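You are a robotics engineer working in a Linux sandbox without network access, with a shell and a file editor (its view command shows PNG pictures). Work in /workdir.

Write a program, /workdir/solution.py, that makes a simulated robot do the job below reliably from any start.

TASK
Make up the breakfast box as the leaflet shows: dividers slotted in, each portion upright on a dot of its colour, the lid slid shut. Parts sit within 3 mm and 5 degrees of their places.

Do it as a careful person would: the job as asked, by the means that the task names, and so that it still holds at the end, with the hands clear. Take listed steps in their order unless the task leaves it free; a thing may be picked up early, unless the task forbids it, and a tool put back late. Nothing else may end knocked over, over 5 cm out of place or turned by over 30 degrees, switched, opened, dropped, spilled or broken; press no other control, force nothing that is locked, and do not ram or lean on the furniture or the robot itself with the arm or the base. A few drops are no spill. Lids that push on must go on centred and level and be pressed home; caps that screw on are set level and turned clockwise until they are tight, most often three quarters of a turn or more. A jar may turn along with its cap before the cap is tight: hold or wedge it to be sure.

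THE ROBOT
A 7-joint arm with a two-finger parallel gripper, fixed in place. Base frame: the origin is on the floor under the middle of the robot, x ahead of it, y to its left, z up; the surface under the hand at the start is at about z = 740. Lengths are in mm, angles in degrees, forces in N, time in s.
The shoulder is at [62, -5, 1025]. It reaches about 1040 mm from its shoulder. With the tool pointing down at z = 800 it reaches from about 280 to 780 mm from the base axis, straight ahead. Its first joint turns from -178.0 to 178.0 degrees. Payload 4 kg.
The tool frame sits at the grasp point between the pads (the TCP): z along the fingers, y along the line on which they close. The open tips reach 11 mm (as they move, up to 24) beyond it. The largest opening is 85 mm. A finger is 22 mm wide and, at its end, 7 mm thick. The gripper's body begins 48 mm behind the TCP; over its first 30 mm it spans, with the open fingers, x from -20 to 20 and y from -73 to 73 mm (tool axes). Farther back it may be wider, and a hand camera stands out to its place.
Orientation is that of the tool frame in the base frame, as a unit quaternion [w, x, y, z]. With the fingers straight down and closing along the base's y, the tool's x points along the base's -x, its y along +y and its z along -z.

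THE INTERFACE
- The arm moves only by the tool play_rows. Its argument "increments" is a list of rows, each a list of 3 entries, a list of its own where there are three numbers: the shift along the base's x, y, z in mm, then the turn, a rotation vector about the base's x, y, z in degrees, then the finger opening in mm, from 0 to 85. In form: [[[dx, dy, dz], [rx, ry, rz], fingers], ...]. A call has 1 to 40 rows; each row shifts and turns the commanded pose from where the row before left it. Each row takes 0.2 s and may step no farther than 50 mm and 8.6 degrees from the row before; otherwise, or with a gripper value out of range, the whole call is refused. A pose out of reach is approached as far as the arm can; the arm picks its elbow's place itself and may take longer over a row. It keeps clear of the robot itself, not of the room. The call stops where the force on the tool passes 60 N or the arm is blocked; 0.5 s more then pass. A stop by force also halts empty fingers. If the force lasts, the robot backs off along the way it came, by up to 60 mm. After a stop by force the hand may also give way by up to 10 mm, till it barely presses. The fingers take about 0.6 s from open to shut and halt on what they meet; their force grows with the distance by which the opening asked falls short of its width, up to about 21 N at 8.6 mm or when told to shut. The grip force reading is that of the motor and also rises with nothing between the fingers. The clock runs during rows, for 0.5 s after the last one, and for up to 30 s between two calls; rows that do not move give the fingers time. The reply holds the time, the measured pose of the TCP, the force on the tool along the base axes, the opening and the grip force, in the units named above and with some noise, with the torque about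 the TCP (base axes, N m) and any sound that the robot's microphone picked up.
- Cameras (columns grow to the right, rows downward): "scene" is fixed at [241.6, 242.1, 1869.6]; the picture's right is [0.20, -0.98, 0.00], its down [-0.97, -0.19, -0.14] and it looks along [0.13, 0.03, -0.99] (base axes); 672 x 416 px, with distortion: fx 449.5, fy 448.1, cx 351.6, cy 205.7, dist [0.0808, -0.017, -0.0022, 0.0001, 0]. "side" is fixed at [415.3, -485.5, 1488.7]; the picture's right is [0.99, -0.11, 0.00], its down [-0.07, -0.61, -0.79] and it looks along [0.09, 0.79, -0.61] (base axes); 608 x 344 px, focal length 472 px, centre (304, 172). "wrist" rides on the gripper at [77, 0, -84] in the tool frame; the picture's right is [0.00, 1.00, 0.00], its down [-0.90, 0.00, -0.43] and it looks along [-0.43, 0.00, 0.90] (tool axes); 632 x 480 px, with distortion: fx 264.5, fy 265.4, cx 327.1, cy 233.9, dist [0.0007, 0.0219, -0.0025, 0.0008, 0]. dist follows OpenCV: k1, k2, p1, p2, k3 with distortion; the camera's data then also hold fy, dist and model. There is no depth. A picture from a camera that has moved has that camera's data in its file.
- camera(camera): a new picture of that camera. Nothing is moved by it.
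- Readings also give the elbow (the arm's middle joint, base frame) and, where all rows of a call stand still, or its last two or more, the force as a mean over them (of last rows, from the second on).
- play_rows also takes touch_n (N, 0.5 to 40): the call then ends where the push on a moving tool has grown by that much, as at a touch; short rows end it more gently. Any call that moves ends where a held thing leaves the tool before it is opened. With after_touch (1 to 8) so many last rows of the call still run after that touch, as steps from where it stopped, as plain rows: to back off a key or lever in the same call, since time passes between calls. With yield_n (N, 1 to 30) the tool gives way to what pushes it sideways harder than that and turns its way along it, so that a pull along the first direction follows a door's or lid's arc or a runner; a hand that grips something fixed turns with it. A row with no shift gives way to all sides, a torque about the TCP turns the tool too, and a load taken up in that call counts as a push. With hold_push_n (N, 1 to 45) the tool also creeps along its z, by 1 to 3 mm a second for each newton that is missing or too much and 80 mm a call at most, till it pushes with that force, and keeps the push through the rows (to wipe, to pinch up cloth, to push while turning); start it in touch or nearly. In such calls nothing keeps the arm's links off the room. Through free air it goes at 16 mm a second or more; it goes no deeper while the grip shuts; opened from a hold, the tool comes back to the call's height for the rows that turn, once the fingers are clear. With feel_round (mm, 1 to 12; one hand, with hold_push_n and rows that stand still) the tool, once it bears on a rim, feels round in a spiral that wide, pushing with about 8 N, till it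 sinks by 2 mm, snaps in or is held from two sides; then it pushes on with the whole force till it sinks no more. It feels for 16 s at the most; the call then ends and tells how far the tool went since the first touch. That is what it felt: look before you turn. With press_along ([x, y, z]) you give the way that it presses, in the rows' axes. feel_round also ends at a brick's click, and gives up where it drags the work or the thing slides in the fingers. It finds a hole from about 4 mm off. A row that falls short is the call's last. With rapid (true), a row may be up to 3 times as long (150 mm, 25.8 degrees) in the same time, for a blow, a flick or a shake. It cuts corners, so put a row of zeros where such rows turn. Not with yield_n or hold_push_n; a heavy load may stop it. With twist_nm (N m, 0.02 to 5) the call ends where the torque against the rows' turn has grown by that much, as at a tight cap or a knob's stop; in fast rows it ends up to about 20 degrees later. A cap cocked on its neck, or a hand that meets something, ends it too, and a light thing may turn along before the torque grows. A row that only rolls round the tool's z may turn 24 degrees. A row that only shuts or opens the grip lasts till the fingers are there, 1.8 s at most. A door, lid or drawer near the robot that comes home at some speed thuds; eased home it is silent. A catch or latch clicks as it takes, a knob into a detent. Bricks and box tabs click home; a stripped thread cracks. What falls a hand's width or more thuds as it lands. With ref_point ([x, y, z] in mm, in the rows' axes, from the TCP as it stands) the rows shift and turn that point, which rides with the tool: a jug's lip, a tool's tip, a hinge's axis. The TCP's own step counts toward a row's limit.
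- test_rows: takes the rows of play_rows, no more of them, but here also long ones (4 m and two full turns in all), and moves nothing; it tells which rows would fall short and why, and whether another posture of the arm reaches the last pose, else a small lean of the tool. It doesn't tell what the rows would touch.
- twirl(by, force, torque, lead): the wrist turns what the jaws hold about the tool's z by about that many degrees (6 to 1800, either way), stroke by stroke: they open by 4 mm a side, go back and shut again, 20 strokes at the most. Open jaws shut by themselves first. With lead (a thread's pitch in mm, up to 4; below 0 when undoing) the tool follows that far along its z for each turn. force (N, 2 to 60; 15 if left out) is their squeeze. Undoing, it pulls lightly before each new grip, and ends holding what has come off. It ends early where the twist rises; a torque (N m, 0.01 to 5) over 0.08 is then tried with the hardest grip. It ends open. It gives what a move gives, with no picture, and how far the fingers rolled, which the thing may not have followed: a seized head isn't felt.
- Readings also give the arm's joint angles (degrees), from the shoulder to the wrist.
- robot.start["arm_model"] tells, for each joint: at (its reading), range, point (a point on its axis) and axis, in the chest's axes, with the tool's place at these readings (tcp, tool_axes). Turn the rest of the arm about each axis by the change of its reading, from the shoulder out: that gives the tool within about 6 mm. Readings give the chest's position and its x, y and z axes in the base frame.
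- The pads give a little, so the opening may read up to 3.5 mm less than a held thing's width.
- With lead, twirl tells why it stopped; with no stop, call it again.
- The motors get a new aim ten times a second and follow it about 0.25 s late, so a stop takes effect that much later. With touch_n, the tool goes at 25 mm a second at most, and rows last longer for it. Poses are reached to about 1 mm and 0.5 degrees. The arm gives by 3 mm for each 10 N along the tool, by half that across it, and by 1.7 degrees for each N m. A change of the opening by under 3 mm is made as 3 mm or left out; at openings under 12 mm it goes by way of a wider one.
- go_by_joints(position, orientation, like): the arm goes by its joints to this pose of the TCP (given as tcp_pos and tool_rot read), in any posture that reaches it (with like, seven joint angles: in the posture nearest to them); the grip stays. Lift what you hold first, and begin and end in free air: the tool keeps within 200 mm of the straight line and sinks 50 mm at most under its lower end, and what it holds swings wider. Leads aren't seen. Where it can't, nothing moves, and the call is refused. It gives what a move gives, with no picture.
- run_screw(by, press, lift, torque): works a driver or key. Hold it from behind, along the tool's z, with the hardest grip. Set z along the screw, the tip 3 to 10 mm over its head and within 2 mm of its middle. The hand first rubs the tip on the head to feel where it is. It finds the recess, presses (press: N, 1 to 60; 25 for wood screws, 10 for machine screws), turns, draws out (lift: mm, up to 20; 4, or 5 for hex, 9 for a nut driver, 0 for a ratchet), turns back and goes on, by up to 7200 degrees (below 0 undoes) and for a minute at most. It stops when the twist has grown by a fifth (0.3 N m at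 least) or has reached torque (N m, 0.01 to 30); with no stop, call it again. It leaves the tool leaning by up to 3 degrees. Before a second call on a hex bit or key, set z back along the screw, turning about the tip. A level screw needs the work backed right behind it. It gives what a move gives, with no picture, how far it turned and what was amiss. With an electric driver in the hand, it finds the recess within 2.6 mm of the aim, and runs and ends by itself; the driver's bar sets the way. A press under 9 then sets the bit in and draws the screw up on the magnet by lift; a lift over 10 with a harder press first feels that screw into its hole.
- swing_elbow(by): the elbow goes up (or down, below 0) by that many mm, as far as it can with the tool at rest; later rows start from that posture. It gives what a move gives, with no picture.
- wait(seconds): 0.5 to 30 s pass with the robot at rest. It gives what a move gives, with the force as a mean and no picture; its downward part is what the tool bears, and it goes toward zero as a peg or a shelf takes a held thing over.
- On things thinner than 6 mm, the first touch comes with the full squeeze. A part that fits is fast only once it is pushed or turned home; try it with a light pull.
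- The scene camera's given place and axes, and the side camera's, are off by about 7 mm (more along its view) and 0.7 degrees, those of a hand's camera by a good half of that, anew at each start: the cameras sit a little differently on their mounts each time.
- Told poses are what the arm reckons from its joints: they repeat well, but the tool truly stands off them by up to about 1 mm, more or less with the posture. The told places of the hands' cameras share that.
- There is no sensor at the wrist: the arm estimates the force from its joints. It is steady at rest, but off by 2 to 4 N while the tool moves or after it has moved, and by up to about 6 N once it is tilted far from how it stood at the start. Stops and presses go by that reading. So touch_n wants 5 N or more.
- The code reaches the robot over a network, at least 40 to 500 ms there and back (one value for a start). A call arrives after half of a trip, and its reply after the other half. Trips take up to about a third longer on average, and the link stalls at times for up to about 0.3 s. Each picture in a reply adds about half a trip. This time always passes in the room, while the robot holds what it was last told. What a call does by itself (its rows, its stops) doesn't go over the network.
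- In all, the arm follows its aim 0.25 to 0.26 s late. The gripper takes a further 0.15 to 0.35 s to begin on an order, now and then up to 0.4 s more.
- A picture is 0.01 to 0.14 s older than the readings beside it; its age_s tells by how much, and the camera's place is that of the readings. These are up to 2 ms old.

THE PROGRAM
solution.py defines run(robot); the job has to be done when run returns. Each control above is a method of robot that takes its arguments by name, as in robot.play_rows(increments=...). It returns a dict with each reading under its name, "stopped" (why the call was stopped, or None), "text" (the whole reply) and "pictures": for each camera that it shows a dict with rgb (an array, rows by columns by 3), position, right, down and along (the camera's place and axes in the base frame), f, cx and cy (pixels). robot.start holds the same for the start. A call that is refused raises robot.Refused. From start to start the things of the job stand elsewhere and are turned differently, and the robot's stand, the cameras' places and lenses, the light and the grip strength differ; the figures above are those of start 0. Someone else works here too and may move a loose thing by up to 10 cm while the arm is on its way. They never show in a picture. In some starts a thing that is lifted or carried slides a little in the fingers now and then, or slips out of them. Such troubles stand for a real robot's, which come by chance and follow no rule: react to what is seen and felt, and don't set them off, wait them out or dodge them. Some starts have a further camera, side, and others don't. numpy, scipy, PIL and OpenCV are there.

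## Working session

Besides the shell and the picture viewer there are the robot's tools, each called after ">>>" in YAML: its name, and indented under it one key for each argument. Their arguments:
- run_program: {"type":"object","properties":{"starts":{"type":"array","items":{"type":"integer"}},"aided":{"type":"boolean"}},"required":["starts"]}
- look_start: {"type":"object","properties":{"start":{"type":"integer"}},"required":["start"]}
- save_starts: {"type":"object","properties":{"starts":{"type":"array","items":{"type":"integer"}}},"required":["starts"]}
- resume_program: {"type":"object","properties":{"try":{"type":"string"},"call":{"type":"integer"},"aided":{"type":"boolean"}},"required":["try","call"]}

Start 0 reads:
time: 0.0
tcp_pos: [538.1, -76.7, 1033.9]
tool_rot: [0.0, 0.0, 1.0, 0.001]
force: [0.0, 0.0, 0.0]
wrist_torque: [0.0, 0.0, 0.0]
gripper_width: 85.1
grasp_force: 0.0
joint angles: [16.4, 28.0, 42.4, 78.0, -18.8, 81.1, -154.5]
elbow: [254.9, 50.0, 1394.0]
chest position: [-0.0, 0.0, 1025.0]
chest axes: [[1.0, -0.0002, 0.0], [0.0002, 1.0, 0.0], [0.0, 0.0, 1.0]]
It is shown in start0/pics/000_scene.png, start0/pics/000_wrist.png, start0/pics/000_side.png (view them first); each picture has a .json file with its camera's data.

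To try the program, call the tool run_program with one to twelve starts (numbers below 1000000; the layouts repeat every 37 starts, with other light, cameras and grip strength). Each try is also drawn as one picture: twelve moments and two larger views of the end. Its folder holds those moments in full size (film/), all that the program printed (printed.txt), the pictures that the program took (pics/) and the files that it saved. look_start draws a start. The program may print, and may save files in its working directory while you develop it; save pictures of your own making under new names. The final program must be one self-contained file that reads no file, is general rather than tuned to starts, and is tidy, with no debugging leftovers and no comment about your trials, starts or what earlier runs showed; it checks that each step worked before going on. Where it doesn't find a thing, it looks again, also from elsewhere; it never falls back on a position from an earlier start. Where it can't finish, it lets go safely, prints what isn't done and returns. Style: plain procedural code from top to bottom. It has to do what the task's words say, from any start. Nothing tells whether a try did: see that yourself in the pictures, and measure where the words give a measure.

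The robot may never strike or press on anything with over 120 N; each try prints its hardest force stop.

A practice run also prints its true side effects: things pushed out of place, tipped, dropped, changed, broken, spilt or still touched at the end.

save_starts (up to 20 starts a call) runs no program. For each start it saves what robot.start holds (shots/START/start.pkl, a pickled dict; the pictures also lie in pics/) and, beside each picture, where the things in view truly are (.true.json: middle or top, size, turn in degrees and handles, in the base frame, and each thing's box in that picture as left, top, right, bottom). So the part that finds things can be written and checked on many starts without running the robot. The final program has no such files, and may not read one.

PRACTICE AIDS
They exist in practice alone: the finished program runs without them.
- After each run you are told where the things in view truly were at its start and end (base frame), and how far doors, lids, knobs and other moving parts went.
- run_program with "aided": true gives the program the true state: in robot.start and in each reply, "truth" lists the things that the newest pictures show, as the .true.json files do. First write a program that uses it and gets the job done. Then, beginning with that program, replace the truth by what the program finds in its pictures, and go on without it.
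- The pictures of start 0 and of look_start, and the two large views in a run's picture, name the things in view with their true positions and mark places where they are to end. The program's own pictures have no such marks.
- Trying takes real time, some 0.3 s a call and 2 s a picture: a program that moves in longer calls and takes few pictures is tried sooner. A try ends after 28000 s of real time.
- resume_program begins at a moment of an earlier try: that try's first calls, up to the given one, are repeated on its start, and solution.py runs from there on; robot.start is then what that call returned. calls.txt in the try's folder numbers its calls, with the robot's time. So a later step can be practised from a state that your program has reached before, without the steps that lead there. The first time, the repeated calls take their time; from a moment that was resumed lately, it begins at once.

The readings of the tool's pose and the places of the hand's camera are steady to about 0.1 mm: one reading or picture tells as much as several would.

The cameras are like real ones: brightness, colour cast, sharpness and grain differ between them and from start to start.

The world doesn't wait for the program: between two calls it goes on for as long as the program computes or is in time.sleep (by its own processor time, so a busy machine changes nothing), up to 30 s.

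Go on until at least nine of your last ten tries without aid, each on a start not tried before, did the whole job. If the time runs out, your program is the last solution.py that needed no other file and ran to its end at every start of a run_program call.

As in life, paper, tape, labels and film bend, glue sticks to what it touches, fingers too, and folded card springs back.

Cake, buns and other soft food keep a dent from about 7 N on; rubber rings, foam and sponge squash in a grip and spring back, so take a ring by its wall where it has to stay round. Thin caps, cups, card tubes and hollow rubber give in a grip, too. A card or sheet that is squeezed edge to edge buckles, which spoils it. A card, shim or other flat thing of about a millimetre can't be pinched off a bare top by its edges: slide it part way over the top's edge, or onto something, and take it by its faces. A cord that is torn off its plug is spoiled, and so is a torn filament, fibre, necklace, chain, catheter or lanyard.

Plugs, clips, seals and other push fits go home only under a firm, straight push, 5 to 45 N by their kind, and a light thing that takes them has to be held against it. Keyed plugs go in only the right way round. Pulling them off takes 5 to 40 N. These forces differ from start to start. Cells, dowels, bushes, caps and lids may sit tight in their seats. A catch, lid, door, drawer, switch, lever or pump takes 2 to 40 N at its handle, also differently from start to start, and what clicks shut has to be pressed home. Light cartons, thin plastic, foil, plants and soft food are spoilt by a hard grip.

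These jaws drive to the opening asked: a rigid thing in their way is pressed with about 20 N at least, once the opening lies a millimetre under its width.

```bash
cd /workdir; ls -laR . | head -50; cat start0/pics/*.json; nproc; free -g; python3 -c "import cv2, scipy, numpy; print(cv2.__version__, scipy.__version__, numpy.__version__)"
```

```text
.:
total 16
drwxr-xr-x  4 agent agent 4096 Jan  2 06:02 .
drwxr-xr-x 22 root  root  4096 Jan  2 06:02 ..
drwxr-xr-x  2 agent agent 4096 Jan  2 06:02 pics
drwxr-xr-x  3 agent agent 4096 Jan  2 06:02 start0

./pics:
total 8
drwxr-xr-x 2 agent agent 4096 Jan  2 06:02 .
drwxr-xr-x 4 agent agent 4096 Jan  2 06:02 ..

./start0:
total 12
drwxr-xr-x 3 agent agent 4096 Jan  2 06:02 .
drwxr-xr-x 4 agent agent 4096 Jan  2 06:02 ..
drwxr-xr-x 2 agent agent 4096 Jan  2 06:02 pics

./start0/pics:
total 1132
drwxr-xr-x 2 agent agent   4096 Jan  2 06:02 .
drwxr-xr-x 3 agent agent   4096 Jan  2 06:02 ..
-rw-r--r-- 1 agent agent    272 Jan  1  1970 000_scene.json
-rw-r--r-- 1 agent agent 447247 Jan  1  1970 000_scene.png
-rw-r--r-- 1 agent agent    195 Jan  1  1970 000_side.json
-rw-r--r-- 1 agent agent 321910 Jan  1  1970 000_side.png
-rw-r--r-- 1 agent agent    272 Jan  1  1970 000_wrist.json
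-rw-r--r-- 1 agent agent 362705 Jan  1  1970 000_wrist.png
{"position": [241.6, 242.1, 1869.6], "right": [0.1958, -0.9806, 0.0], "down": [-0.9714, -0.194, -0.1367], "along": [0.1341, 0.0268, -0.9906], "f": 449.5, "cx": 351.6, "cy": 205.7, "fy": 448.1, "dist": [0.0808, -0.017, -0.0022, 0.0001, 0], "model": "radial", "age_s": 0.11}{"position": [415.3, -485.5, 1488.7], "right": [0.9938, -0.111, 0.0], "down": [-0.0678, -0.6072, -0.7917], "along": [0.0879, 0.7868, -0.611], "f": 472.0, "cx": 304.0, "cy": 172.0, "age_s": 0.075}{"position": [460.9, -76.6, 1118.0], "right": [-0.0007, 1.0, 0.0023], "down": [0.9027, -0.0004, 0.4302], "along": [0.4302, 0.0024, -0.9027], "f": 264.5, "cx": 327.1, "cy": 233.9, "fy": 265.4, "dist": [0.0007, 0.0219, -0.0025, 0.0008, 0], "model": "radial", "age_s": 0.056}2
               total        used        free      shared  buff/cache   available
Mem:               3           0           3           0           0           3
Swap:              0           0           0
4.12.0 1.16.1 2.3.5
```

View /workdir/start0/pics/000_scene.png

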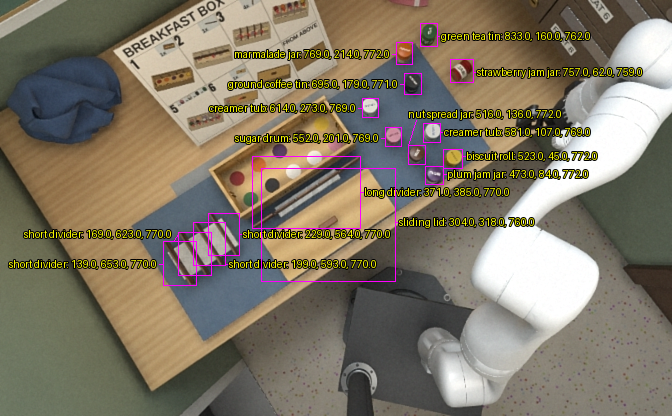

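View /workdir/start0/pics/000_wrist.png

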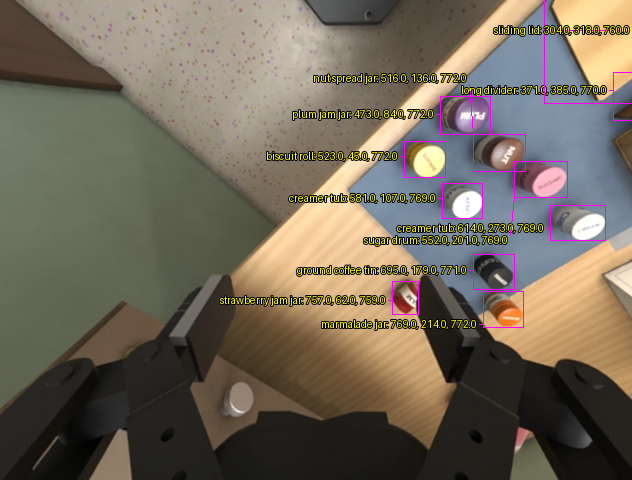

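View /workdir/start0/pics/000_side.png

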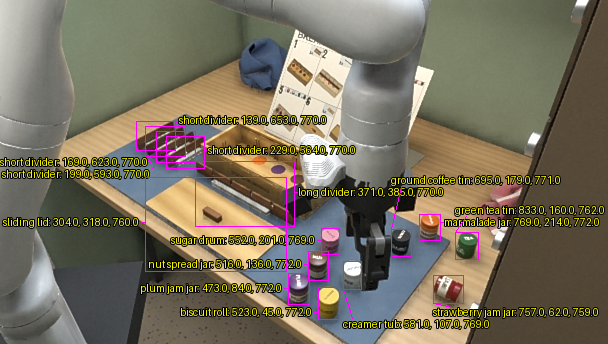

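>>> save_starts:
  starts: [0,1,2,3,4,5,6,7,8,9,10,11,12,13,14,15,16,17,18,19]

```text
shots/0: start.pkl, pics/000_scene.true.json, pics/000_wrist.true.json, pics/000_side.true.json
shots/1: start.pkl, pics/000_scene.true.json, pics/000_wrist.true.json, pics/000_side.true.json
shots/2: start.pkl, pics/000_scene.true.json, pics/000_wrist.true.json, pics/000_side.true.json
shots/3: start.pkl, pics/000_scene.true.json, pics/000_wrist.true.json, pics/000_side.true.json
shots/4: start.pkl, pics/000_scene.true.json, pics/000_wrist.true.json, pics/000_side.true.json
shots/5: start.pkl, pics/000_scene.true.json, pics/000_wrist.true.json, pics/000_side.true.json
shots/6: start.pkl, pics/000_scene.true.json, pics/000_wrist.true.json, pics/000_side.true.json
shots/7: start.pkl, pics/000_scene.true.json, pics/000_wrist.true.json, pics/000_side.true.json
shots/8: start.pkl, pics/000_scene.true.json, pics/000_wrist.true.json, pics/000_side.true.json
shots/9: start.pkl, pics/000_scene.true.json, pics/000_wrist.true.json, pics/000_side.true.json
shots/10: start.pkl, pics/000_scene.true.json, pics/000_wrist.true.json, pics/000_side.true.json
shots/11: start.pkl, pics/000_scene.true.json, pics/000_wrist.true.json, pics/000_side.true.json
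shots/12: start.pkl, pics/000_scene.true.json, pics/000_wrist.true.json, pics/000_side.true.json
shots/13: start.pkl, pics/000_scene.true.json, pics/000_wrist.true.json, pics/000_side.true.json
shots/14: start.pkl, pics/000_scene.true.json, pics/000_wrist.true.json, pics/000_side.true.json
shots/15: start.pkl, pics/000_scene.true.json, pics/000_wrist.true.json, pics/000_side.true.json
shots/16: start.pkl, pics/000_scene.true.json, pics/000_wrist.true.json, pics/000_side.true.json
shots/17: start.pkl, pics/000_scene.true.json, pics/000_wrist.true.json, pics/000_side.true.json
shots/18: start.pkl, pics/000_scene.true.json, pics/000_wrist.true.json, pics/000_side.true.json
shots/19: start.pkl, pics/000_scene.true.json, pics/000_wrist.true.json, pics/000_side.true.json
```

```bash
cd /workdir; ls -R shots/0; cat shots/0/pics/000_scene.true.json; echo; cat shots/0/pics/000_wrist.true.json; python3 -c "
import pickle
d=pickle.load(open('shots/0/start.pkl','rb'))
for k,v in d.items():
    if k=='pictures':
        for c,p in v.items():
            print(c,{kk:(vv if kk!='rgb' else vv.shape) for kk,vv in p.items()})
    else: print(k,v)
"
```

```text
shots/0:
pics
start.pkl

shots/0/pics:
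000_scene.json
000_scene.png
000_scene.true.json
000_side.json
000_side.png
000_side.true.json
000_wrist.json
000_wrist.png
000_wrist.true.json
{"time_s": 0.0, "things": [{"name": "long divider", "centre": [371.0, 385.0, 770.0], "size": [315.0, 4.0, 34.0], "yaw": -45.0, "tilt": 0, "foot_top_z": [753.0, 787.0], "box": [252, 156, 360, 228]}, {"name": "short divider", "centre": [139.0, 653.0, 770.0], "size": [123.0, 4.0, 34.0], "yaw": 45.0, "tilt": 0, "foot_top_z": [753.0, 787.0], "box": [163, 241, 196, 285]}, {"name": "short divider", "centre": [169.0, 623.0, 770.0], "size": [123.0, 4.0, 34.0], "yaw": 45.0, "tilt": 0, "foot_top_z": [753.0, 787.0], "box": [178, 232, 211, 275]}, {"name": "short divider", "centre": [199.0, 593.0, 770.0], "size": [123.0, 4.0, 34.0], "yaw": 45.0, "tilt": 0, "foot_top_z": [753.0, 787.0], "box": [193, 222, 225, 265]}, {"name": "short divider", "centre": [229.0, 564.0, 770.0], "size": [123.0, 4.0, 34.0], "yaw": 45.0, "tilt": 0, "foot_top_z": [753.0, 787.0], "box": [208, 213, 239, 255]}, {"name": "strawberry jam jar", "centre": [757.0, 62.0, 759.0], "size": [38.0, 38.0, 46.0], "yaw": -130.0, "tilt": 90, "foot_top_z": [736.0, 781.0], "box": [450, 59, 473, 82]}, {"name": "marmalade jar", "centre": [769.0, 214.0, 772.0], "size": [38.0, 38.0, 46.0], "yaw": 84.0, "tilt": 0, "foot_top_z": [749.0, 795.0], "box": [396, 42, 412, 64]}, {"name": "plum jam jar", "centre": [473.0, 84.0, 772.0], "size": [38.0, 38.0, 46.0], "yaw": -92.0, "tilt": 0, "foot_top_z": [749.0, 795.0], "box": [425, 166, 443, 184]}, {"name": "nut spread jar", "centre": [516.0, 136.0, 772.0], "size": [38.0, 38.0, 46.0], "yaw": -19.0, "tilt": 0, "foot_top_z": [749.0, 795.0], "box": [408, 145, 425, 164]}, {"name": "biscuit roll", "centre": [523.0, 45.0, 772.0], "size": [37.0, 37.0, 46.0], "yaw":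 -140.0, "tilt": 0, "foot_top_z": [749.0, 795.0], "box": [443, 149, 462, 168]}, {"name": "green tea tin", "centre": [833.0, 160.0, 762.0], "size": [37.0, 37.0, 44.0], "yaw": 0.0, "tilt": 0, "foot_top_z": [740.0, 784.0], "box": [420, 23, 437, 46]}, {"name": "ground coffee tin", "centre": [695.0, 179.0, 771.0], "size": [37.0, 37.0, 44.0], "yaw": -130.0, "tilt": 0, "foot_top_z": [749.0, 793.0], "box": [404, 73, 421, 94]}, {"name": "creamer tub", "centre": [581.0, 107.0, 769.0], "size": [37.0, 37.0, 40.0], "yaw": -167.0, "tilt": 0, "foot_top_z": [749.0, 789.0], "box": [423, 123, 440, 142]}, {"name": "creamer tub", "centre": [614.0, 273.0, 769.0], "size": [37.0, 37.0, 40.0], "yaw": 114.0, "tilt": 0, "foot_top_z": [749.0, 789.0], "box": [362, 98, 378, 117]}, {"name": "sugar drum", "centre": [552.0, 201.0, 769.0], "size": [37.0, 37.0, 40.0], "yaw": 122.0, "tilt": 0, "foot_top_z": [749.0, 789.0], "box": [385, 127, 401, 146]}, {"name": "sliding lid", "centre": [304.0, 318.0, 760.0], "size": [324.0, 131.0, 23.0], "yaw": -45.0, "tilt": 0, "foot_top_z": [749.0, 772.0], "box": [261, 168, 395, 281]}]}
{"time_s": 0.0, "things": [{"name": "long divider", "centre": [371.0, 385.0, 770.0], "size": [315.0, 4.0, 34.0], "yaw": -45.0, "tilt": 0, "foot_top_z": [753.0, 787.0], "box": [613, 72, 675, 120]}, {"name": "short divider", "centre": [139.0, 653.0, 770.0], "size": [123.0, 4.0, 34.0], "yaw": 45.0, "tilt": 0, "foot_top_z": [753.0, 787.0]}, {"name": "short divider", "centre": [169.0, 623.0, 770.0], "size": [123.0, 4.0, 34.0], "yaw": 45.0, "tilt": 0, "foot_top_z": [753.0, 787.0]}, {"name": "short divider", "centre": [199.0, 593.0, 770.0], "size": [123.0, 4.0, 34.0], "yaw": 45.0, "tilt": 0, "foot_top_z": [753.0, 787.0]}, {"name": "short divider", "centre": [229.0, 564.0, 770.0], "size": [123.0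, 4.0, 34.0], "yaw": 45.0, "tilt": 0, "foot_top_z": [753.0, 787.0]}, {"name": "strawberry jam jar", "centre": [757.0, 62.0, 759.0], "size": [38.0, 38.0, 46.0], "yaw": -130.0, "tilt": 90, "foot_top_z": [736.0, 781.0], "box": [392, 281, 418, 314]}, {"name": "marmalade jar", "centre": [769.0, 214.0, 772.0], "size": [38.0, 38.0, 46.0], "yaw": 84.0, "tilt": 0, "foot_top_z": [749.0, 795.0], "box": [483, 291, 523, 327]}, {"name": "plum jam jar", "centre": [473.0, 84.0, 772.0], "size": [38.0, 38.0, 46.0], "yaw": -92.0, "tilt": 0, "foot_top_z": [749.0, 795.0], "box": [440, 96, 490, 134]}, {"name": "nut spread jar", "centre": [516.0, 136.0, 772.0], "size": [38.0, 38.0, 46.0], "yaw": -19.0, "tilt": 0, "foot_top_z": [749.0, 795.0], "box": [473, 134, 525, 171]}, {"name": "biscuit roll", "centre": [523.0, 45.0, 772.0], "size": [37.0, 37.0, 46.0], "yaw": -140.0, "tilt": 0, "foot_top_z": [749.0, 795.0], "box": [404, 141, 445, 177]}, {"name": "green tea tin", "centre": [833.0, 160.0, 762.0], "size": [37.0, 37.0, 44.0], "yaw": 0.0, "tilt": 0, "foot_top_z": [740.0, 784.0]}, {"name": "ground coffee tin", "centre": [695.0, 179.0, 771.0], "size": [37.0, 37.0, 44.0], "yaw": -130.0, "tilt": 0, "foot_top_z": [749.0, 793.0], "box": [473, 254, 514, 289]}, {"name": "creamer tub", "centre": [581.0, 107.0, 769.0], "size": [37.0, 37.0, 40.0], "yaw": -167.0, "tilt": 0, "foot_top_z": [749.0, 789.0], "box": [442, 183, 482, 218]}, {"name": "creamer tub", "centre": [614.0, 273.0, 769.0], "size": [37.0, 37.0, 40.0], "yaw": 114.0, "tilt": 0, "foot_top_z": [749.0, 789.0], "box": [550, 205, 605, 240]}, {"name": "sugar drum", "centre": [552.0, 201.0, 769.0], "size": [37.0, 37.0, 40.0], "yaw": 122.0, "tilt": 0, "foot_top_z": [749.0, 789.0], "box": [514, 161, 567, 197]}, {"name": "sliding lid", "centre": [304.0,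 318.0, 760.0], "size": [324.0, 131.0, 23.0], "yaw": -45.0, "tilt": 0, "foot_top_z": [749.0, 772.0], "box": [544, -45, 692, 103]}]}stopped None
text time: 0.0
tcp_pos: [538.1, -76.7, 1033.9]
tool_rot: [0.0, 0.0, 1.0, 0.001]
force: [0.0, 0.0, 0.0]
wrist_torque: [0.0, 0.0, 0.0]
gripper_width: 85.1
grasp_force: 0.0
joint angles: [16.4, 28.0, 42.4, 78.0, -18.8, 81.1, -154.5]
elbow: [254.9, 50.0, 1394.0]
chest position: [-0.0, 0.0, 1025.0]
chest axes: [[1.0, -0.0002, 0.0], [0.0002, 1.0, 0.0], [0.0, 0.0, 1.0]]
time 0.0
tcp_pos [538.1, -76.7, 1033.9]
tool_rot [0.0, 0.0, 1.0, 0.001]
force [0.0, 0.0, 0.0]
wrist_torque [0.0, 0.0, 0.0]
gripper_width 85.1
grasp_force 0.0
joint angles [16.4, 28.0, 42.4, 78.0, -18.8, 81.1, -154.5]
elbow [254.9, 50.0, 1394.0]
chest position [-0.0, 0.0, 1025.0]
chest axes [[1.0, -0.0002, 0.0], [0.0002, 1.0, 0.0], [0.0, 0.0, 1.0]]
scene {'position': array([ 241.6,  242.1, 1869.6]), 'right': array([ 0.1958, -0.9806,  0.    ]), 'down': array([-0.9714, -0.194 , -0.1367]), 'along': array([ 0.1341,  0.0268, -0.9906]), 'f': 449.5, 'cx': 351.6, 'cy': 205.7, 'fy': 448.1, 'dist': array([ 0.0808, -0.017 , -0.0022,  0.0001,  0.    ]), 'model': 'radial', 'age_s': 0.11, 'rgb': (416, 672, 3)}
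wrist {'position': array([ 460.9,  -76.6, 1118. ]), 'right': array([-7.0e-04,  1.0e+00,  2.3e-03]), 'down': array([ 9.027e-01, -4.000e-04,  4.302e-01]), 'along': array([ 0.4302,  0.0024, -0.9027]), 'f': 264.5, 'cx': 327.1, 'cy': 233.9, 'fy': 265.4, 'dist': array([ 0.0007,  0.0219, -0.0025,  0.0008,  0.    ]), 'model': 'radial', 'age_s': 0.056, 'rgb': (480, 632, 3)}
side {'position': array([ 415.3, -485.5, 1488.7]), 'right': array([ 0.9938, -0.111 ,  0.    ]), 'down': array([-0.0678, -0.6072, -0.7917]), 'along': array([ 0.0879,  0.7868, -0.611 ]), 'f': 472.0, 'cx': 304.0, 'cy': 172.0, 'age_s': 0.075, 'rgb': (344, 608, 3)}
arm_model {'at': [16.45, 28.04, 42.4, 77.97, -18.8, 81.08, -154.5], 'range': [[-175.0, 175.0], [-126.0, 126.0], [-175.0, 175.0], [2.0, 145.0], [-175.0, 175.0], [-117.0, 117.0], [-175.0, 175.0]], 'point': [[60.0, 0.0, -128.4], [61.5, -5.2, 0.0], [158.2, 16.7, 185.7], [255.3, 50.3, 369.4], [443.5, -32.6, 334.9], [538.1, -77.4, 318.5], [538.2, -76.9, 151.0]], 'axis': [[0.0, 0.0, 1.0], [-0.2831, 0.9591, 0.0], [-0.4508, -0.1331, -0.8826], [0.3618, 0.8767, -0.317], [-0.892, 0.4244, 0.1555], [0.4298, 0.9029, 0.0015], [-0.0002, -0.0015, 1.0]], 'slides': [False, False, False, False, False, False, False], 'tcp': [538.2, -76.7, 9.0], 'tool_axes': [[-1.0, -0.0008, -0.0002], [-0.0008, 1.0, 0.0015], [0.0002, 0.0015, -1.0]]}
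```

```bash
cd /workdir; mkdir -p v; cat > mont.py <<'E'
import cv2, numpy as np, sys
def mont(files, cols, out, scale=1.0):
    ims=[cv2.imread(f) if isinstance(f,str) else f for f in files]
    ims=[cv2.resize(i,None,fx=scale,fy=scale,interpolation=cv2.INTER_CUBIC if scale>1 else cv2.INTER_AREA) for i in ims]
    h=max(i.shape[0] for i in ims); w=max(i.shape[1] for i in ims)
    rows=(len(ims)+cols-1)//cols
    M=np.zeros((rows*h,cols*w,3),np.uint8)
    for k,i in enumerate(ims):
        M[k//cols*h:k//cols*h+i.shape[0],k%cols*w:k%cols*w+i.shape[1]]=i
    cv2.imwrite(out,M)
if __name__=='__main__':
    mont(sys.argv[4:],int(sys.argv[2]),sys.argv[1],float(sys.argv[3]))
E
python3 mont.py v/a.png 3 1 shots/{0,1,2,3,4,5,6,7,8}/pics/000_scene.png
python3 -c "
import cv2
i=cv2.imread('shots/0/pics/000_scene.png')[0:300,100:500]
cv2.imwrite('v/b.png',cv2.resize(i,None,fx=4,fy=4,interpolation=cv2.INTER_CUBIC))"
```

```text
(no output)
```

View /workdir/v/a.png

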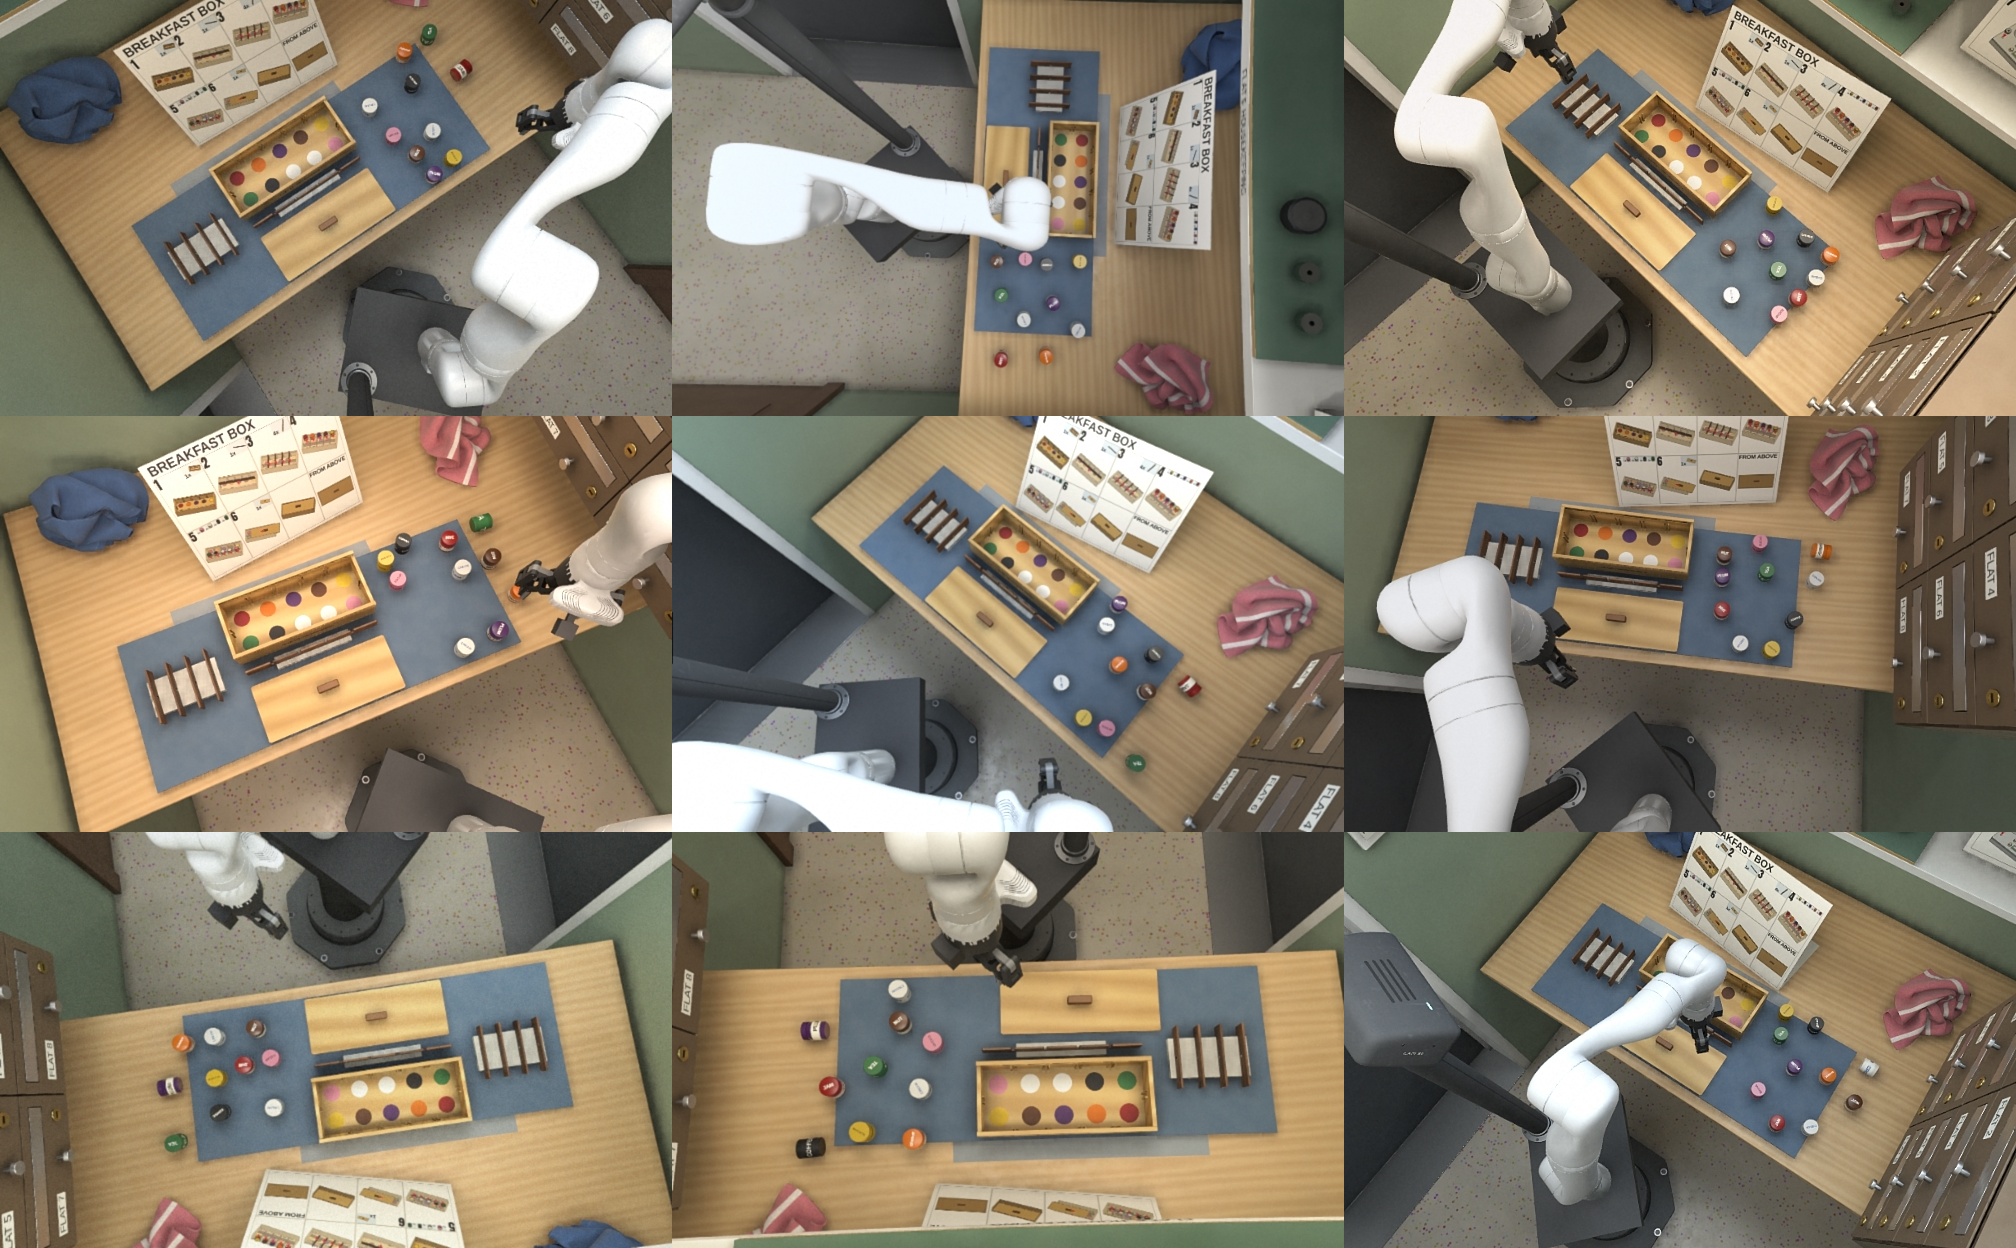

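View /workdir/v/b.png

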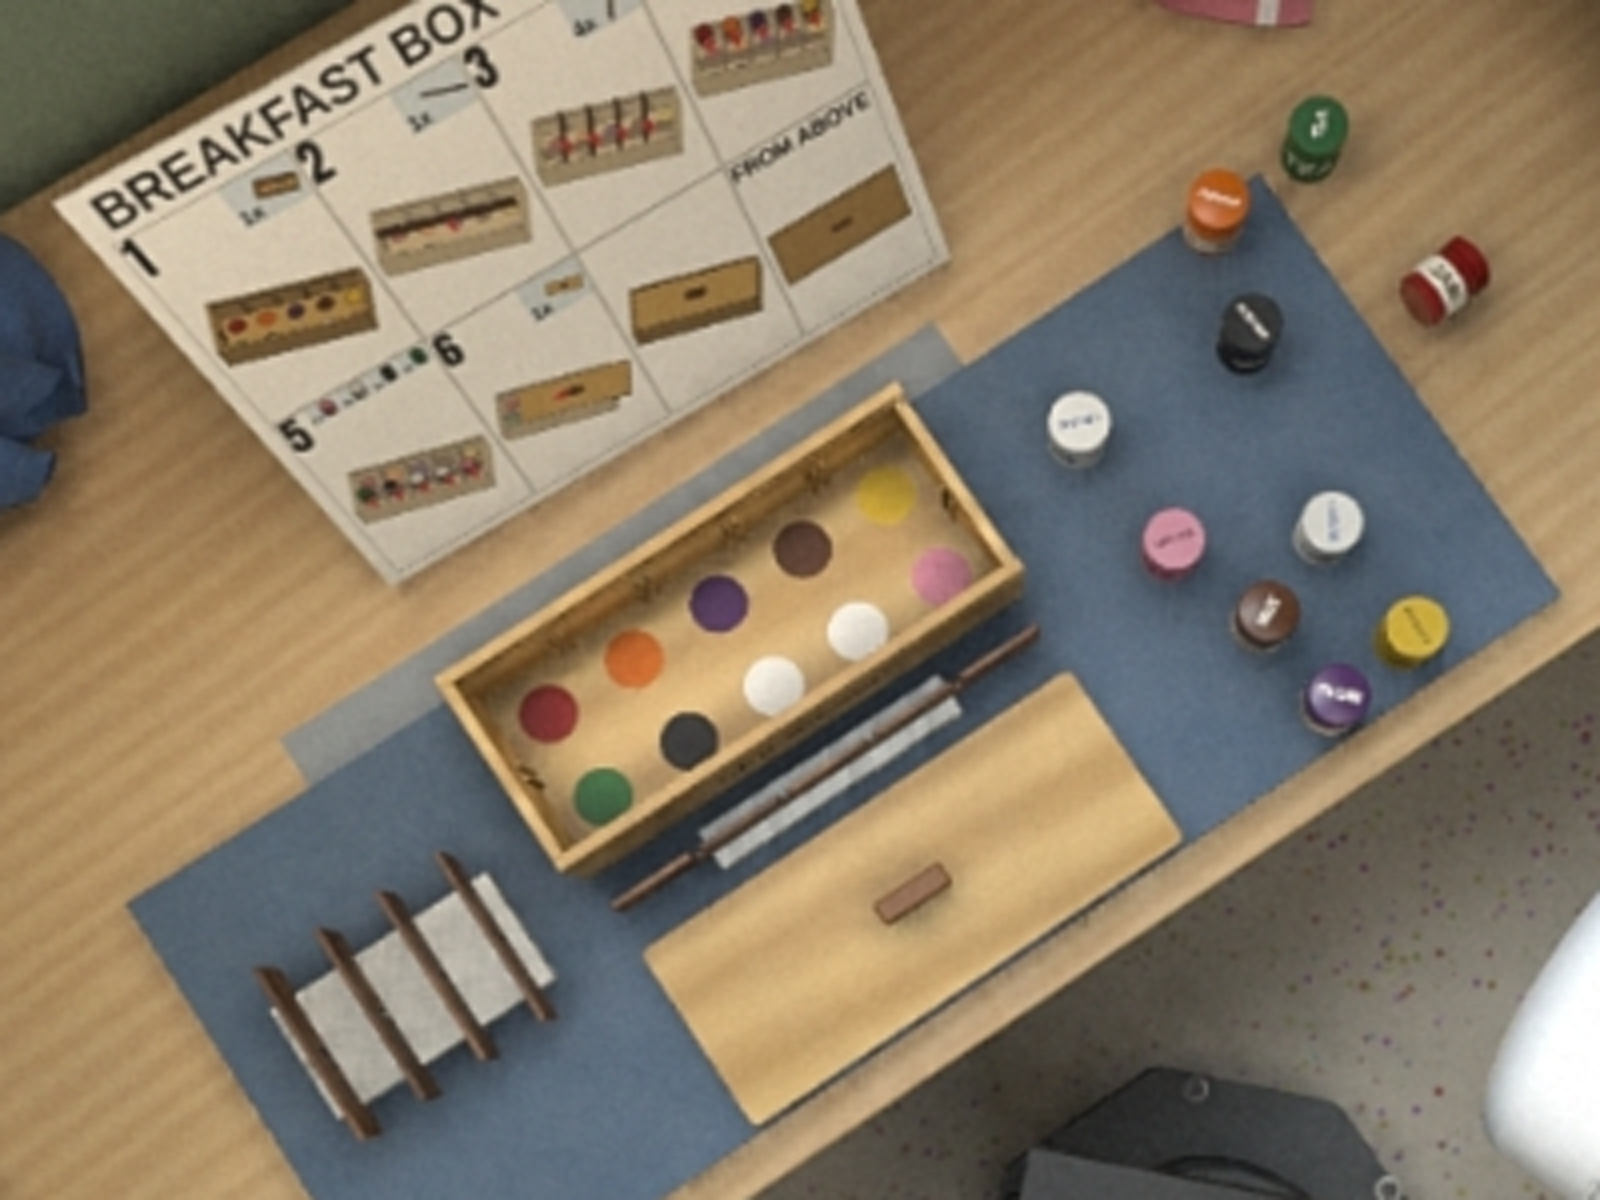

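```bash
cd /workdir; cat > stat.py <<'E'
import json,pickle,numpy as np,glob,os
for s in sorted(int(x) for x in os.listdir('shots')):
    d=pickle.load(open(f'shots/{s}/start.pkl','rb'))
    T={}
    things=json.load(open(f'shots/{s}/pics/000_scene.true.json'))['things']
    ld=[t for t in things if t['name']=='long divider'][0]
    a=np.radians(ld['yaw']); c=np.array(ld['centre'])
    R=np.array([[np.cos(a),-np.sin(a),0],[np.sin(a),np.cos(a),0],[0,0,1]])
    def loc(p): return np.round((np.array(p)-c)@R).astype(int).tolist()
    print(s,'LD',ld['centre'],ld['yaw'],ld['size'],'tcp',d['tcp_pos'],'q',d['joint angles'],'chest',d['chest position'],'cams',list(d['pictures']), 'robot at',loc([0,0,0]), 'sh', d['arm_model']['point'][1])
    print('   ',' '.join(f"{t['name'][:5]}{loc(t['centre'])}{'/%d/%d'%(t['yaw']-ld['yaw'],t['tilt']) if t['tilt'] or t['name'][:2] in('sh','sl') else ''}" for t in things[1:]))
E
mv stat.py stats_.py; python3 stats_.py
```

```text
0 LD [371.0, 385.0, 770.0] -45.0 [315.0, 4.0, 34.0] tcp [538.1, -76.7, 1033.9] q [16.4, 28.0, 42.4, 78.0, -18.8, 81.1, -154.5] chest [-0.0, 0.0, 1025.0] cams ['scene', 'wrist', 'side'] robot at [10, -535, -770] sh [61.5, -5.2, 0.0]
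    short[-354, 25, 0]/90/0 short[-311, 25, 0]/90/0 short[-269, 25, 0]/90/0 short[-227, 26, 0]/90/0 straw[501, 45, -11]/-85/90 marma[402, 161, 2] plum [285, -141, 2] nut s[279, -74, 2] biscu[348, -133, 2] green[486, 168, -8] groun[375, 83, 1] cream[345, -48, -1] cream[251, 93, -1] sugar[258, -2, -1] slidi[0, -95, -10]/0/0
1 LD [300.0, 385.0, 770.0] -45.0 [315.0, 4.0, 34.0] tcp [378.9, 260.4, 1014.4] q [27.5, 16.8, -15.3, 93.2, 4.6, 70.6, 136.4] chest [0.1, 0.1, 1024.7] cams ['scene', 'wrist', 'side'] robot at [60, -484, -770] sh [62.5, -4.8, 0.0]
    short[-353, 26, 0]/90/0 short[-311, 25, 0]/90/0 short[-269, 25, 0]/90/0 short[-227, 26, 0]/90/0 straw[517, -80, -7] marma[503, 45, -7] plum [356, 59, 2] nut s[246, -106, 2] biscu[235, 131, 2] green[340, -88, 1] groun[248, 36, 1] cream[427, 132, -1] cream[405, -22, -1] sugar[235, -25, -1] slidi[0, -95, -10]/0/0
2 LD [434.0, 10.0, 770.0] -90.0 [315.0, 4.0, 34.0] tcp [393.1, 238.0, 1104.6] q [28.2, 13.6, -9.6, 80.2, 2.3, 86.4, 142.4] chest [0.0, 0.0, 1025.0] cams ['scene', 'wrist', 'side'] robot at [10, -434, -770] sh [62.5, -4.7, 0.0]
    short[-353, 26, 0]/90/0 short[-311, 26, 0]/90/0 short[-269, 26, 0]/90/0 short[-227, 26, 0]/90/0 straw[448, 16, 2] marma[438, 147, 2] plum [300, 73, 2] nut s[248, -8, 2] biscu[256, 153, 2] green[371, 34, 1] groun[367, 143, 1] cream[448, 82, -1] cream[331, -87, -1] sugar[440, -43, -1] slidi[0, -94, -10]/0/0
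3 LD [300.0, 455.0, 770.0] -45.0 [315.0, 4.0, 34.0] tcp [478.6, 70.8, 1047.3] q [-30.4, 28.0, -62.9, 85.4, 25.0, 81.8, 146.7] chest [-0.1, 0.0, 1024.9] cams ['scene', 'wrist', 'side'] robot at [110, -534, -770] sh [57.3, -4.6, 0.0]
    short[-353, 26, 0]/90/0 short[-312, 26, 0]/90/0 short[-269, 26, 0]/90/0 short[-227, 26, 0]/90/0 straw[394, 121, 2] marma[491, -57, -7] plum [401, -124, 2] nut s[472, 43, -7] biscu[235, 132, 2] green[495, 140, -12]/-95/90 groun[291, 157, 1] cream[392, 43, -1] cream[315, -130, -1] sugar[242, 75, -1] slidi[-1, -94, -10]/0/0
4 LD [406.0, 420.0, 770.0] -45.0 [315.0, 4.0, 34.0] tcp [455.9, -58.4, 1107.5] q [10.7, 12.0, 24.9, 82.4, -5.1, 86.7, -166.0] chest [0.0, 0.0, 1024.9] cams ['scene', 'wrist', 'side'] robot at [10, -584, -770] sh [61.0, -5.3, 0.0]
    short[-353, 26, 0]/90/0 short[-311, 25, 0]/90/0 short[-269, 26, 0]/90/0 short[-227, 26, 0]/90/0 straw[503, 114, -11]/83/90 marma[338, 35, 2] plum [241, 163, 2] nut s[430, 28, 2] biscu[353, -124, 2] green[512, -122, -8] groun[389, 116, 1] cream[260, -94, -1] cream[252, 97, -1] sugar[410, -106, -1] slidi[0, -95, -10]/0/0
5 LD [335.0, 491.0, 770.0] -45.0 [315.0, 4.0, 34.0] tcp [155.3, 342.7, 1109.0] q [73.7, 5.8, -0.7, 88.8, 0.1, 85.4, 105.6] chest [-0.1, 0.0, 1024.7] cams ['scene', 'wrist', 'side'] robot at [110, -584, -770] sh [65.2, -1.5, 0.0]
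    short[-353, 26, 0]/90/0 short[-310, 26, 0]/90/0 short[-269, 25, 0]/90/0 short[-227, 26, 0]/90/0 straw[262, -47, 2] marma[501, 146, -11]/-93/90 plum [254, 39, 2] nut s[252, 98, 2] biscu[390, -132, 2] green[363, 67, 1] groun[442, -50, 1] cream[315, -125, -1] cream[489, 63, -10] sugar[339, 143, -1] slidi[1, -94, -10]/0/0
6 LD [441.0, 455.0, 770.0] -45.0 [315.0, 4.0, 34.0] tcp [400.9, 127.7, 1044.6] q [-25.1, 15.8, -57.9, 96.3, 13.7, 75.5, 144.6] chest [0.0, -0.2, 1024.7] cams ['scene', 'wrist', 'side'] robot at [10, -634, -770] sh [57.7, -4.9, 0.0]
    short[-353, 26, 0]/90/0 short[-311, 27, 0]/90/0 short[-269, 27, 0]/90/0 short[-227, 26, 0]/90/0 straw[313, -25, 2] marma[445, -95, 2] plum [491, -3, -11]/-86/90 nut s[279, -105, 2] biscu[380, -5, 2] green[489, 125, -8] groun[381, 73, 1] cream[374, -100, -1] cream[260, 81, -1] sugar[252, -32, -1] slidi[0, -93, -10]/0/0
7 LD [300.0, 455.0, 770.0] -45.0 [315.0, 4.0, 34.0] tcp [340.4, 309.1, 1108.5] q [49.5, 14.1, 2.5, 78.6, -0.6, 87.3, 133.0] chest [0.1, 0.0, 1025.0] cams ['scene', 'wrist', 'side'] robot at [110, -534, -770] sh [64.1, -3.5, 0.0]
    short[-353, 26, 0]/90/0 short[-312, 26, 0]/90/0 short[-269, 26, 0]/90/0 short[-227, 26, 0]/90/0 straw[449, 64, 2] marma[289, 169, 2] plum [492, -54, -11]/-90/90 nut s[318, -61, 2] biscu[388, 152, 2] green[367, 26, 1] groun[490, 177, -12]/94/90 cream[279, 74, -1] cream[322, -128, -1] sugar[254, -19, -1] slidi[-42, -100, -10]/-1/0
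8 LD [371.0, 385.0, 770.0] -45.0 [315.0, 4.0, 34.0] tcp [380.9, 257.7, 1012.7] q [27.1, 16.9, -15.1, 93.4, 4.4, 70.3, 137.0] chest [0.1, 0.1, 1024.8] cams ['scene', 'wrist', 'side'] robot at [10, -535, -770] sh [62.4, -4.8, 0.0]
    short[-354, 25, 0]/90/0 short[-311, 25, 0]/90/0 short[-269, 25, 0]/90/0 short[-227, 26, 0]/90/0 straw[366, -119, 2] marma[414, 62, 2] plum [330, 35, 2] nut s[504, 39, -7] biscu[232, 158, 2] green[253, 93, 1] groun[318, 171, 1] cream[443, -81, -1] cream[495, 150, -12]/89/90 sugar[281, -70, -1] slidi[0, -95, -10]/0/0
9 LD [300.0, 455.0, 770.0] -45.0 [315.0, 4.0, 34.0] tcp [455.9, 257.4, 1067.9] q [22.1, 23.6, -17.1, 73.8, 6.8, 83.7, 141.3] chest [-0.1, 0.1, 1024.7] cams ['scene', 'wrist', 'side'] robot at [110, -534, -770] sh [62.0, -5.0, 0.0]
    short[-353, 26, 0]/90/0 short[-312, 26, 0]/90/0 short[-269, 26, 0]/90/0 short[-227, 26, 0]/90/0 straw[336, -53, 2] marma[355, -119, 2] plum [291, 137, 2] nut s[489, -39, -7] biscu[235, 132, 2] green[245, -11, 1] groun[436, 139, 1] cream[482, 32, -10] cream[288, 66, -1] sugar[427, -120, -1] slidi[-1, -94, -10]/0/0
10 LD [335.0, 420.0, 770.0] -45.0 [315.0, 4.0, 34.0] tcp [440.6, 130.8, 1021.4] q [-23.0, 25.3, -61.2, 92.9, 22.7, 75.5, 138.4] chest [0.1, -0.1, 1025.0] cams ['scene', 'wrist', 'side'] robot at [60, -534, -770] sh [57.9, -4.9, 0.0]
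    short[-353, 26, 0]/90/0 short[-310, 26, 0]/90/0 short[-269, 26, 0]/90/0 short[-227, 26, 0]/90/0 straw[357, -121, 2] marma[372, -52, 2] plum [418, 63, 2] nut s[249, -140, 2] biscu[291, -73, 2] green[441, -49, 1] groun[312, 6, 1] cream[492, 150, -11]/-97/90 cream[234, 142, -1] sugar[295, 131, -1] slidi[-15, -115, -10]/177/0
11 LD [406.0, 420.0, 770.0] -45.0 [315.0, 4.0, 34.0] tcp [456.4, 123.5, 1093.3] q [-21.4, 23.2, -58.9, 80.1, 19.8, 87.6, 143.9] chest [0.1, 0.1, 1024.8] cams ['scene', 'wrist', 'side'] robot at [10, -584, -770] sh [58.0, -5.0, 0.0]
    short[-353, 26, 0]/90/0 short[-311, 25, 0]/90/0 short[-269, 26, 0]/90/0 short[-227, 26, 0]/90/0 straw[366, -142, 2] marma[382, -27, 2] plum [358, 116, 2] nut s[235, -103, 2] biscu[482, 82, -7] green[499, -25, -12]/94/90 groun[255, 133, 1] cream[305, -122, -1] cream[243, -33, -1] sugar[504, 148, -10] slidi[-28, -108, -10]/176/0
12 LD [335.0, 491.0, 770.0] -45.0 [315.0, 4.0, 34.0] tcp [456.5, 54.8, 1059.3] q [-35.6, 23.7, -63.7, 88.0, 21.4, 81.6, 150.9] chest [-0.1, 0.0, 1024.8] cams ['scene', 'wrist', 'side'] robot at [110, -584, -770] sh [56.9, -4.4, 0.0]
    short[-353, 26, 0]/90/0 short[-310, 26, 0]/90/0 short[-269, 25, 0]/90/0 short[-227, 26, 0]/90/0 straw[331, -55, 2] marma[511, 65, -7] plum [368, -117, 2] nut s[445, -92, 2] biscu[235, 131, 2] green[409, 72, 1] groun[327, 124, 1] cream[443, -1, -1] cream[260, 42, -1] sugar[330, 38, -1] slidi[1, -94, -10]/0/0
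13 LD [300.0, 385.0, 770.0] -45.0 [315.0, 4.0, 34.0] tcp [444.6, 117.9, 1063.8] q [-26.7, 24.2, -64.8, 87.0, 22.0, 82.7, 141.0] chest [0.1, -0.1, 1024.6] cams ['scene', 'wrist', 'side'] robot at [60, -484, -770] sh [57.6, -4.8, 0.0]
    short[-353, 26, 0]/90/0 short[-311, 25, 0]/90/0 short[-269, 25, 0]/90/0 short[-227, 26, 0]/90/0 straw[486, -22, -7] marma[363, 170, 2] plum [494, 91, -11]/-91/90 nut s[243, -52, 2] biscu[271, 168, 2] green[241, 33, 1] groun[517, 146, -8] cream[339, -20, -1] cream[321, 52, -1] sugar[361, -110, -1] slidi[0, -95, -10]/0/0
14 LD [300.0, 385.0, 770.0] -45.0 [315.0, 4.0, 34.0] tcp [252.5, 364.9, 1054.6] q [60.0, 14.5, -2.6, 88.0, 0.7, 77.3, 117.3] chest [0.0, -0.0, 1024.7] cams ['scene', 'wrist', 'side'] robot at [60, -484, -770] sh [64.7, -2.7, 0.0]
    short[-353, 26, 0]/90/0 short[-311, 25, 0]/90/0 short[-269, 25, 0]/90/0 short[-227, 26, 0]/90/0 straw[498, 91, -11]/-94/90 marma[500, -54, -11]/90/90 plum [306, 77, 2] nut s[305, -83, 2] biscu[448, 31, 2] green[407, 170, 1] groun[313, 173, 1] cream[376, -62, -1] cream[247, 32, -1] sugar[310, -11, -1] slidi[0, -95, -10]/0/0
15 LD [406.0, 420.0, 770.0] -45.0 [315.0, 4.0, 34.0] tcp [368.7, 275.1, 1072.9] q [34.8, 14.6, -9.1, 84.8, 2.5, 80.8, 136.1] chest [-0.0, 0.2, 1024.7] cams ['scene', 'wrist', 'side'] robot at [10, -584, -770] sh [63.1, -4.4, 0.0]
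    short[-353, 26, 0]/90/0 short[-311, 25, 0]/90/0 short[-269, 26, 0]/90/0 short[-227, 26, 0]/90/0 straw[385, 67, 2] marma[499, -66, -11]/-84/90 plum [389, -27, 2] nut s[302, -117, 2] biscu[245, 145, 2] green[376, -137, 1] groun[477, -2, -8] cream[313, 151, -1] cream[443, 63, -1] sugar[494, 148, -12]/95/90 slidi[0, -95, -10]/0/0
16 LD [371.0, 385.0, 770.0] -45.0 [315.0, 4.0, 34.0] tcp [318.1, 332.4, 1104.7] q [52.3, 14.6, 0.4, 78.6, -0.1, 86.6, 128.1] chest [-0.2, 0.1, 1024.9] cams ['scene', 'wrist', 'side'] robot at [10, -535, -770] sh [64.3, -3.3, 0.0]
    short[-354, 25, 0]/90/0 short[-311, 25, 0]/90/0 short[-269, 25, 0]/90/0 short[-227, 26, 0]/90/0 straw[496, 70, -11]/-85/90 marma[400, -127, 2] plum [500, 155, -7] nut s[242, -92, 2] biscu[301, 86, 2] green[330, -3, 1] groun[247, -16, 1] cream[337, 144, -1] cream[409, -32, -1] sugar[299, -141, -1] slidi[0, -95, -10]/0/0
17 LD [434.0, 60.0, 770.0] -90.0 [315.0, 4.0, 34.0] tcp [456.0, -295.4, 1043.2] q [-22.1, 26.6, 24.5, 74.1, -10.8, 81.6, -134.1] chest [-0.1, -0.1, 1024.8] cams ['scene', 'wrist', 'side'] robot at [60, -434, -770] sh [58.0, -5.0, 0.0]
    short[-353, 26, 0]/90/0 short[-311, 26, 0]/90/0 short[-269, 26, 0]/90/0 short[-227, 26, 0]/90/0 straw[253, -60, 2] marma[359, -55, 2] plum [505, 116, -11]/86/90 nut s[337, -122, 2] biscu[235, 131, 2] green[515, 11, -8] groun[270, -142, 1] cream[493, -68, -12]/-83/90 cream[318, 42, -1] sugar[480, -30, -11]/88/90 slidi[0, -94, -10]/0/0
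18 LD [335.0, 420.0, 770.0] -45.0 [315.0, 4.0, 34.0] tcp [441.1, 128.9, 1093.8] q [-25.8, 24.5, -68.0, 82.2, 22.6, 88.3, 139.0] chest [-0.0, -0.0, 1024.8] cams ['scene', 'wrist', 'side'] robot at [60, -534, -770] sh [57.7, -4.8, 0.0]
    short[-353, 26, 0]/90/0 short[-310, 26, 0]/90/0 short[-269, 26, 0]/90/0 short[-227, 26, 0]/90/0 straw[337, -29, 2] marma[500, 90, -11]/-91/90 plum [513, 15, -7] nut s[394, 53, 2] biscu[235, 131, 2] green[414, -21, 1] groun[497, 170, -8] cream[344, -107, -1] cream[311, 57, -1] sugar[252, 15, -1] slidi[1, -94, -10]/0/0
19 LD [406.0, 420.0, 770.0] -45.0 [315.0, 4.0, 34.0] tcp [419.4, 187.8, 1093.9] q [4.4, 15.2, -31.1, 82.2, 7.8, 84.7, 144.8] chest [-0.0, 0.0, 1024.8] cams ['scene', 'wrist', 'side'] robot at [10, -584, -770] sh [60.4, -5.4, 0.0]
    short[-353, 26, 0]/90/0 short[-311, 25, 0]/90/0 short[-269, 26, 0]/90/0 short[-227, 26, 0]/90/0 straw[421, -29, 2] marma[439, 161, 2] plum [486, 52, -11]/86/90 nut s[235, -103, 2] biscu[235, 131, 2] green[308, -98, 1] groun[529, 49, -8] cream[262, 44, -1] cream[415, -124, -1] sugar[349, 128, -1] slidi[0, -95, -10]/0/0
```

>>> save_starts:
  starts: [20,21,22,23,24,25,26,27,28,29,30,31,32,33,34,35,36]

```text
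shots/20: start.pkl, pics/000_scene.true.json, pics/000_wrist.true.json, pics/000_side.true.json
shots/21: start.pkl, pics/000_scene.true.json, pics/000_wrist.true.json, pics/000_side.true.json
shots/22: start.pkl, pics/000_scene.true.json, pics/000_wrist.true.json, pics/000_side.true.json
shots/23: start.pkl, pics/000_scene.true.json, pics/000_wrist.true.json, pics/000_side.true.json
shots/24: start.pkl, pics/000_scene.true.json, pics/000_wrist.true.json, pics/000_side.true.json
shots/25: start.pkl, pics/000_scene.true.json, pics/000_wrist.true.json, pics/000_side.true.json
shots/26: start.pkl, pics/000_scene.true.json, pics/000_wrist.true.json, pics/000_side.true.json
shots/27: start.pkl, pics/000_scene.true.json, pics/000_wrist.true.json, pics/000_side.true.json
shots/28: start.pkl, pics/000_scene.true.json, pics/000_wrist.true.json, pics/000_side.true.json
shots/29: start.pkl, pics/000_scene.true.json, pics/000_wrist.true.json, pics/000_side.true.json
shots/30: start.pkl, pics/000_scene.true.json, pics/000_wrist.true.json, pics/000_side.true.json
shots/31: start.pkl, pics/000_scene.true.json, pics/000_wrist.true.json, pics/000_side.true.json
shots/32: start.pkl, pics/000_scene.true.json, pics/000_wrist.true.json, pics/000_side.true.json
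shots/33: start.pkl, pics/000_scene.true.json, pics/000_wrist.true.json, pics/000_side.true.json
shots/34: start.pkl, pics/000_scene.true.json, pics/000_wrist.true.json, pics/000_side.true.json
shots/35: start.pkl, pics/000_scene.true.json, pics/000_wrist.true.json, pics/000_side.true.json
shots/36: start.pkl, pics/000_scene.true.json, pics/000_wrist.true.json, pics/000_side.true.json
```

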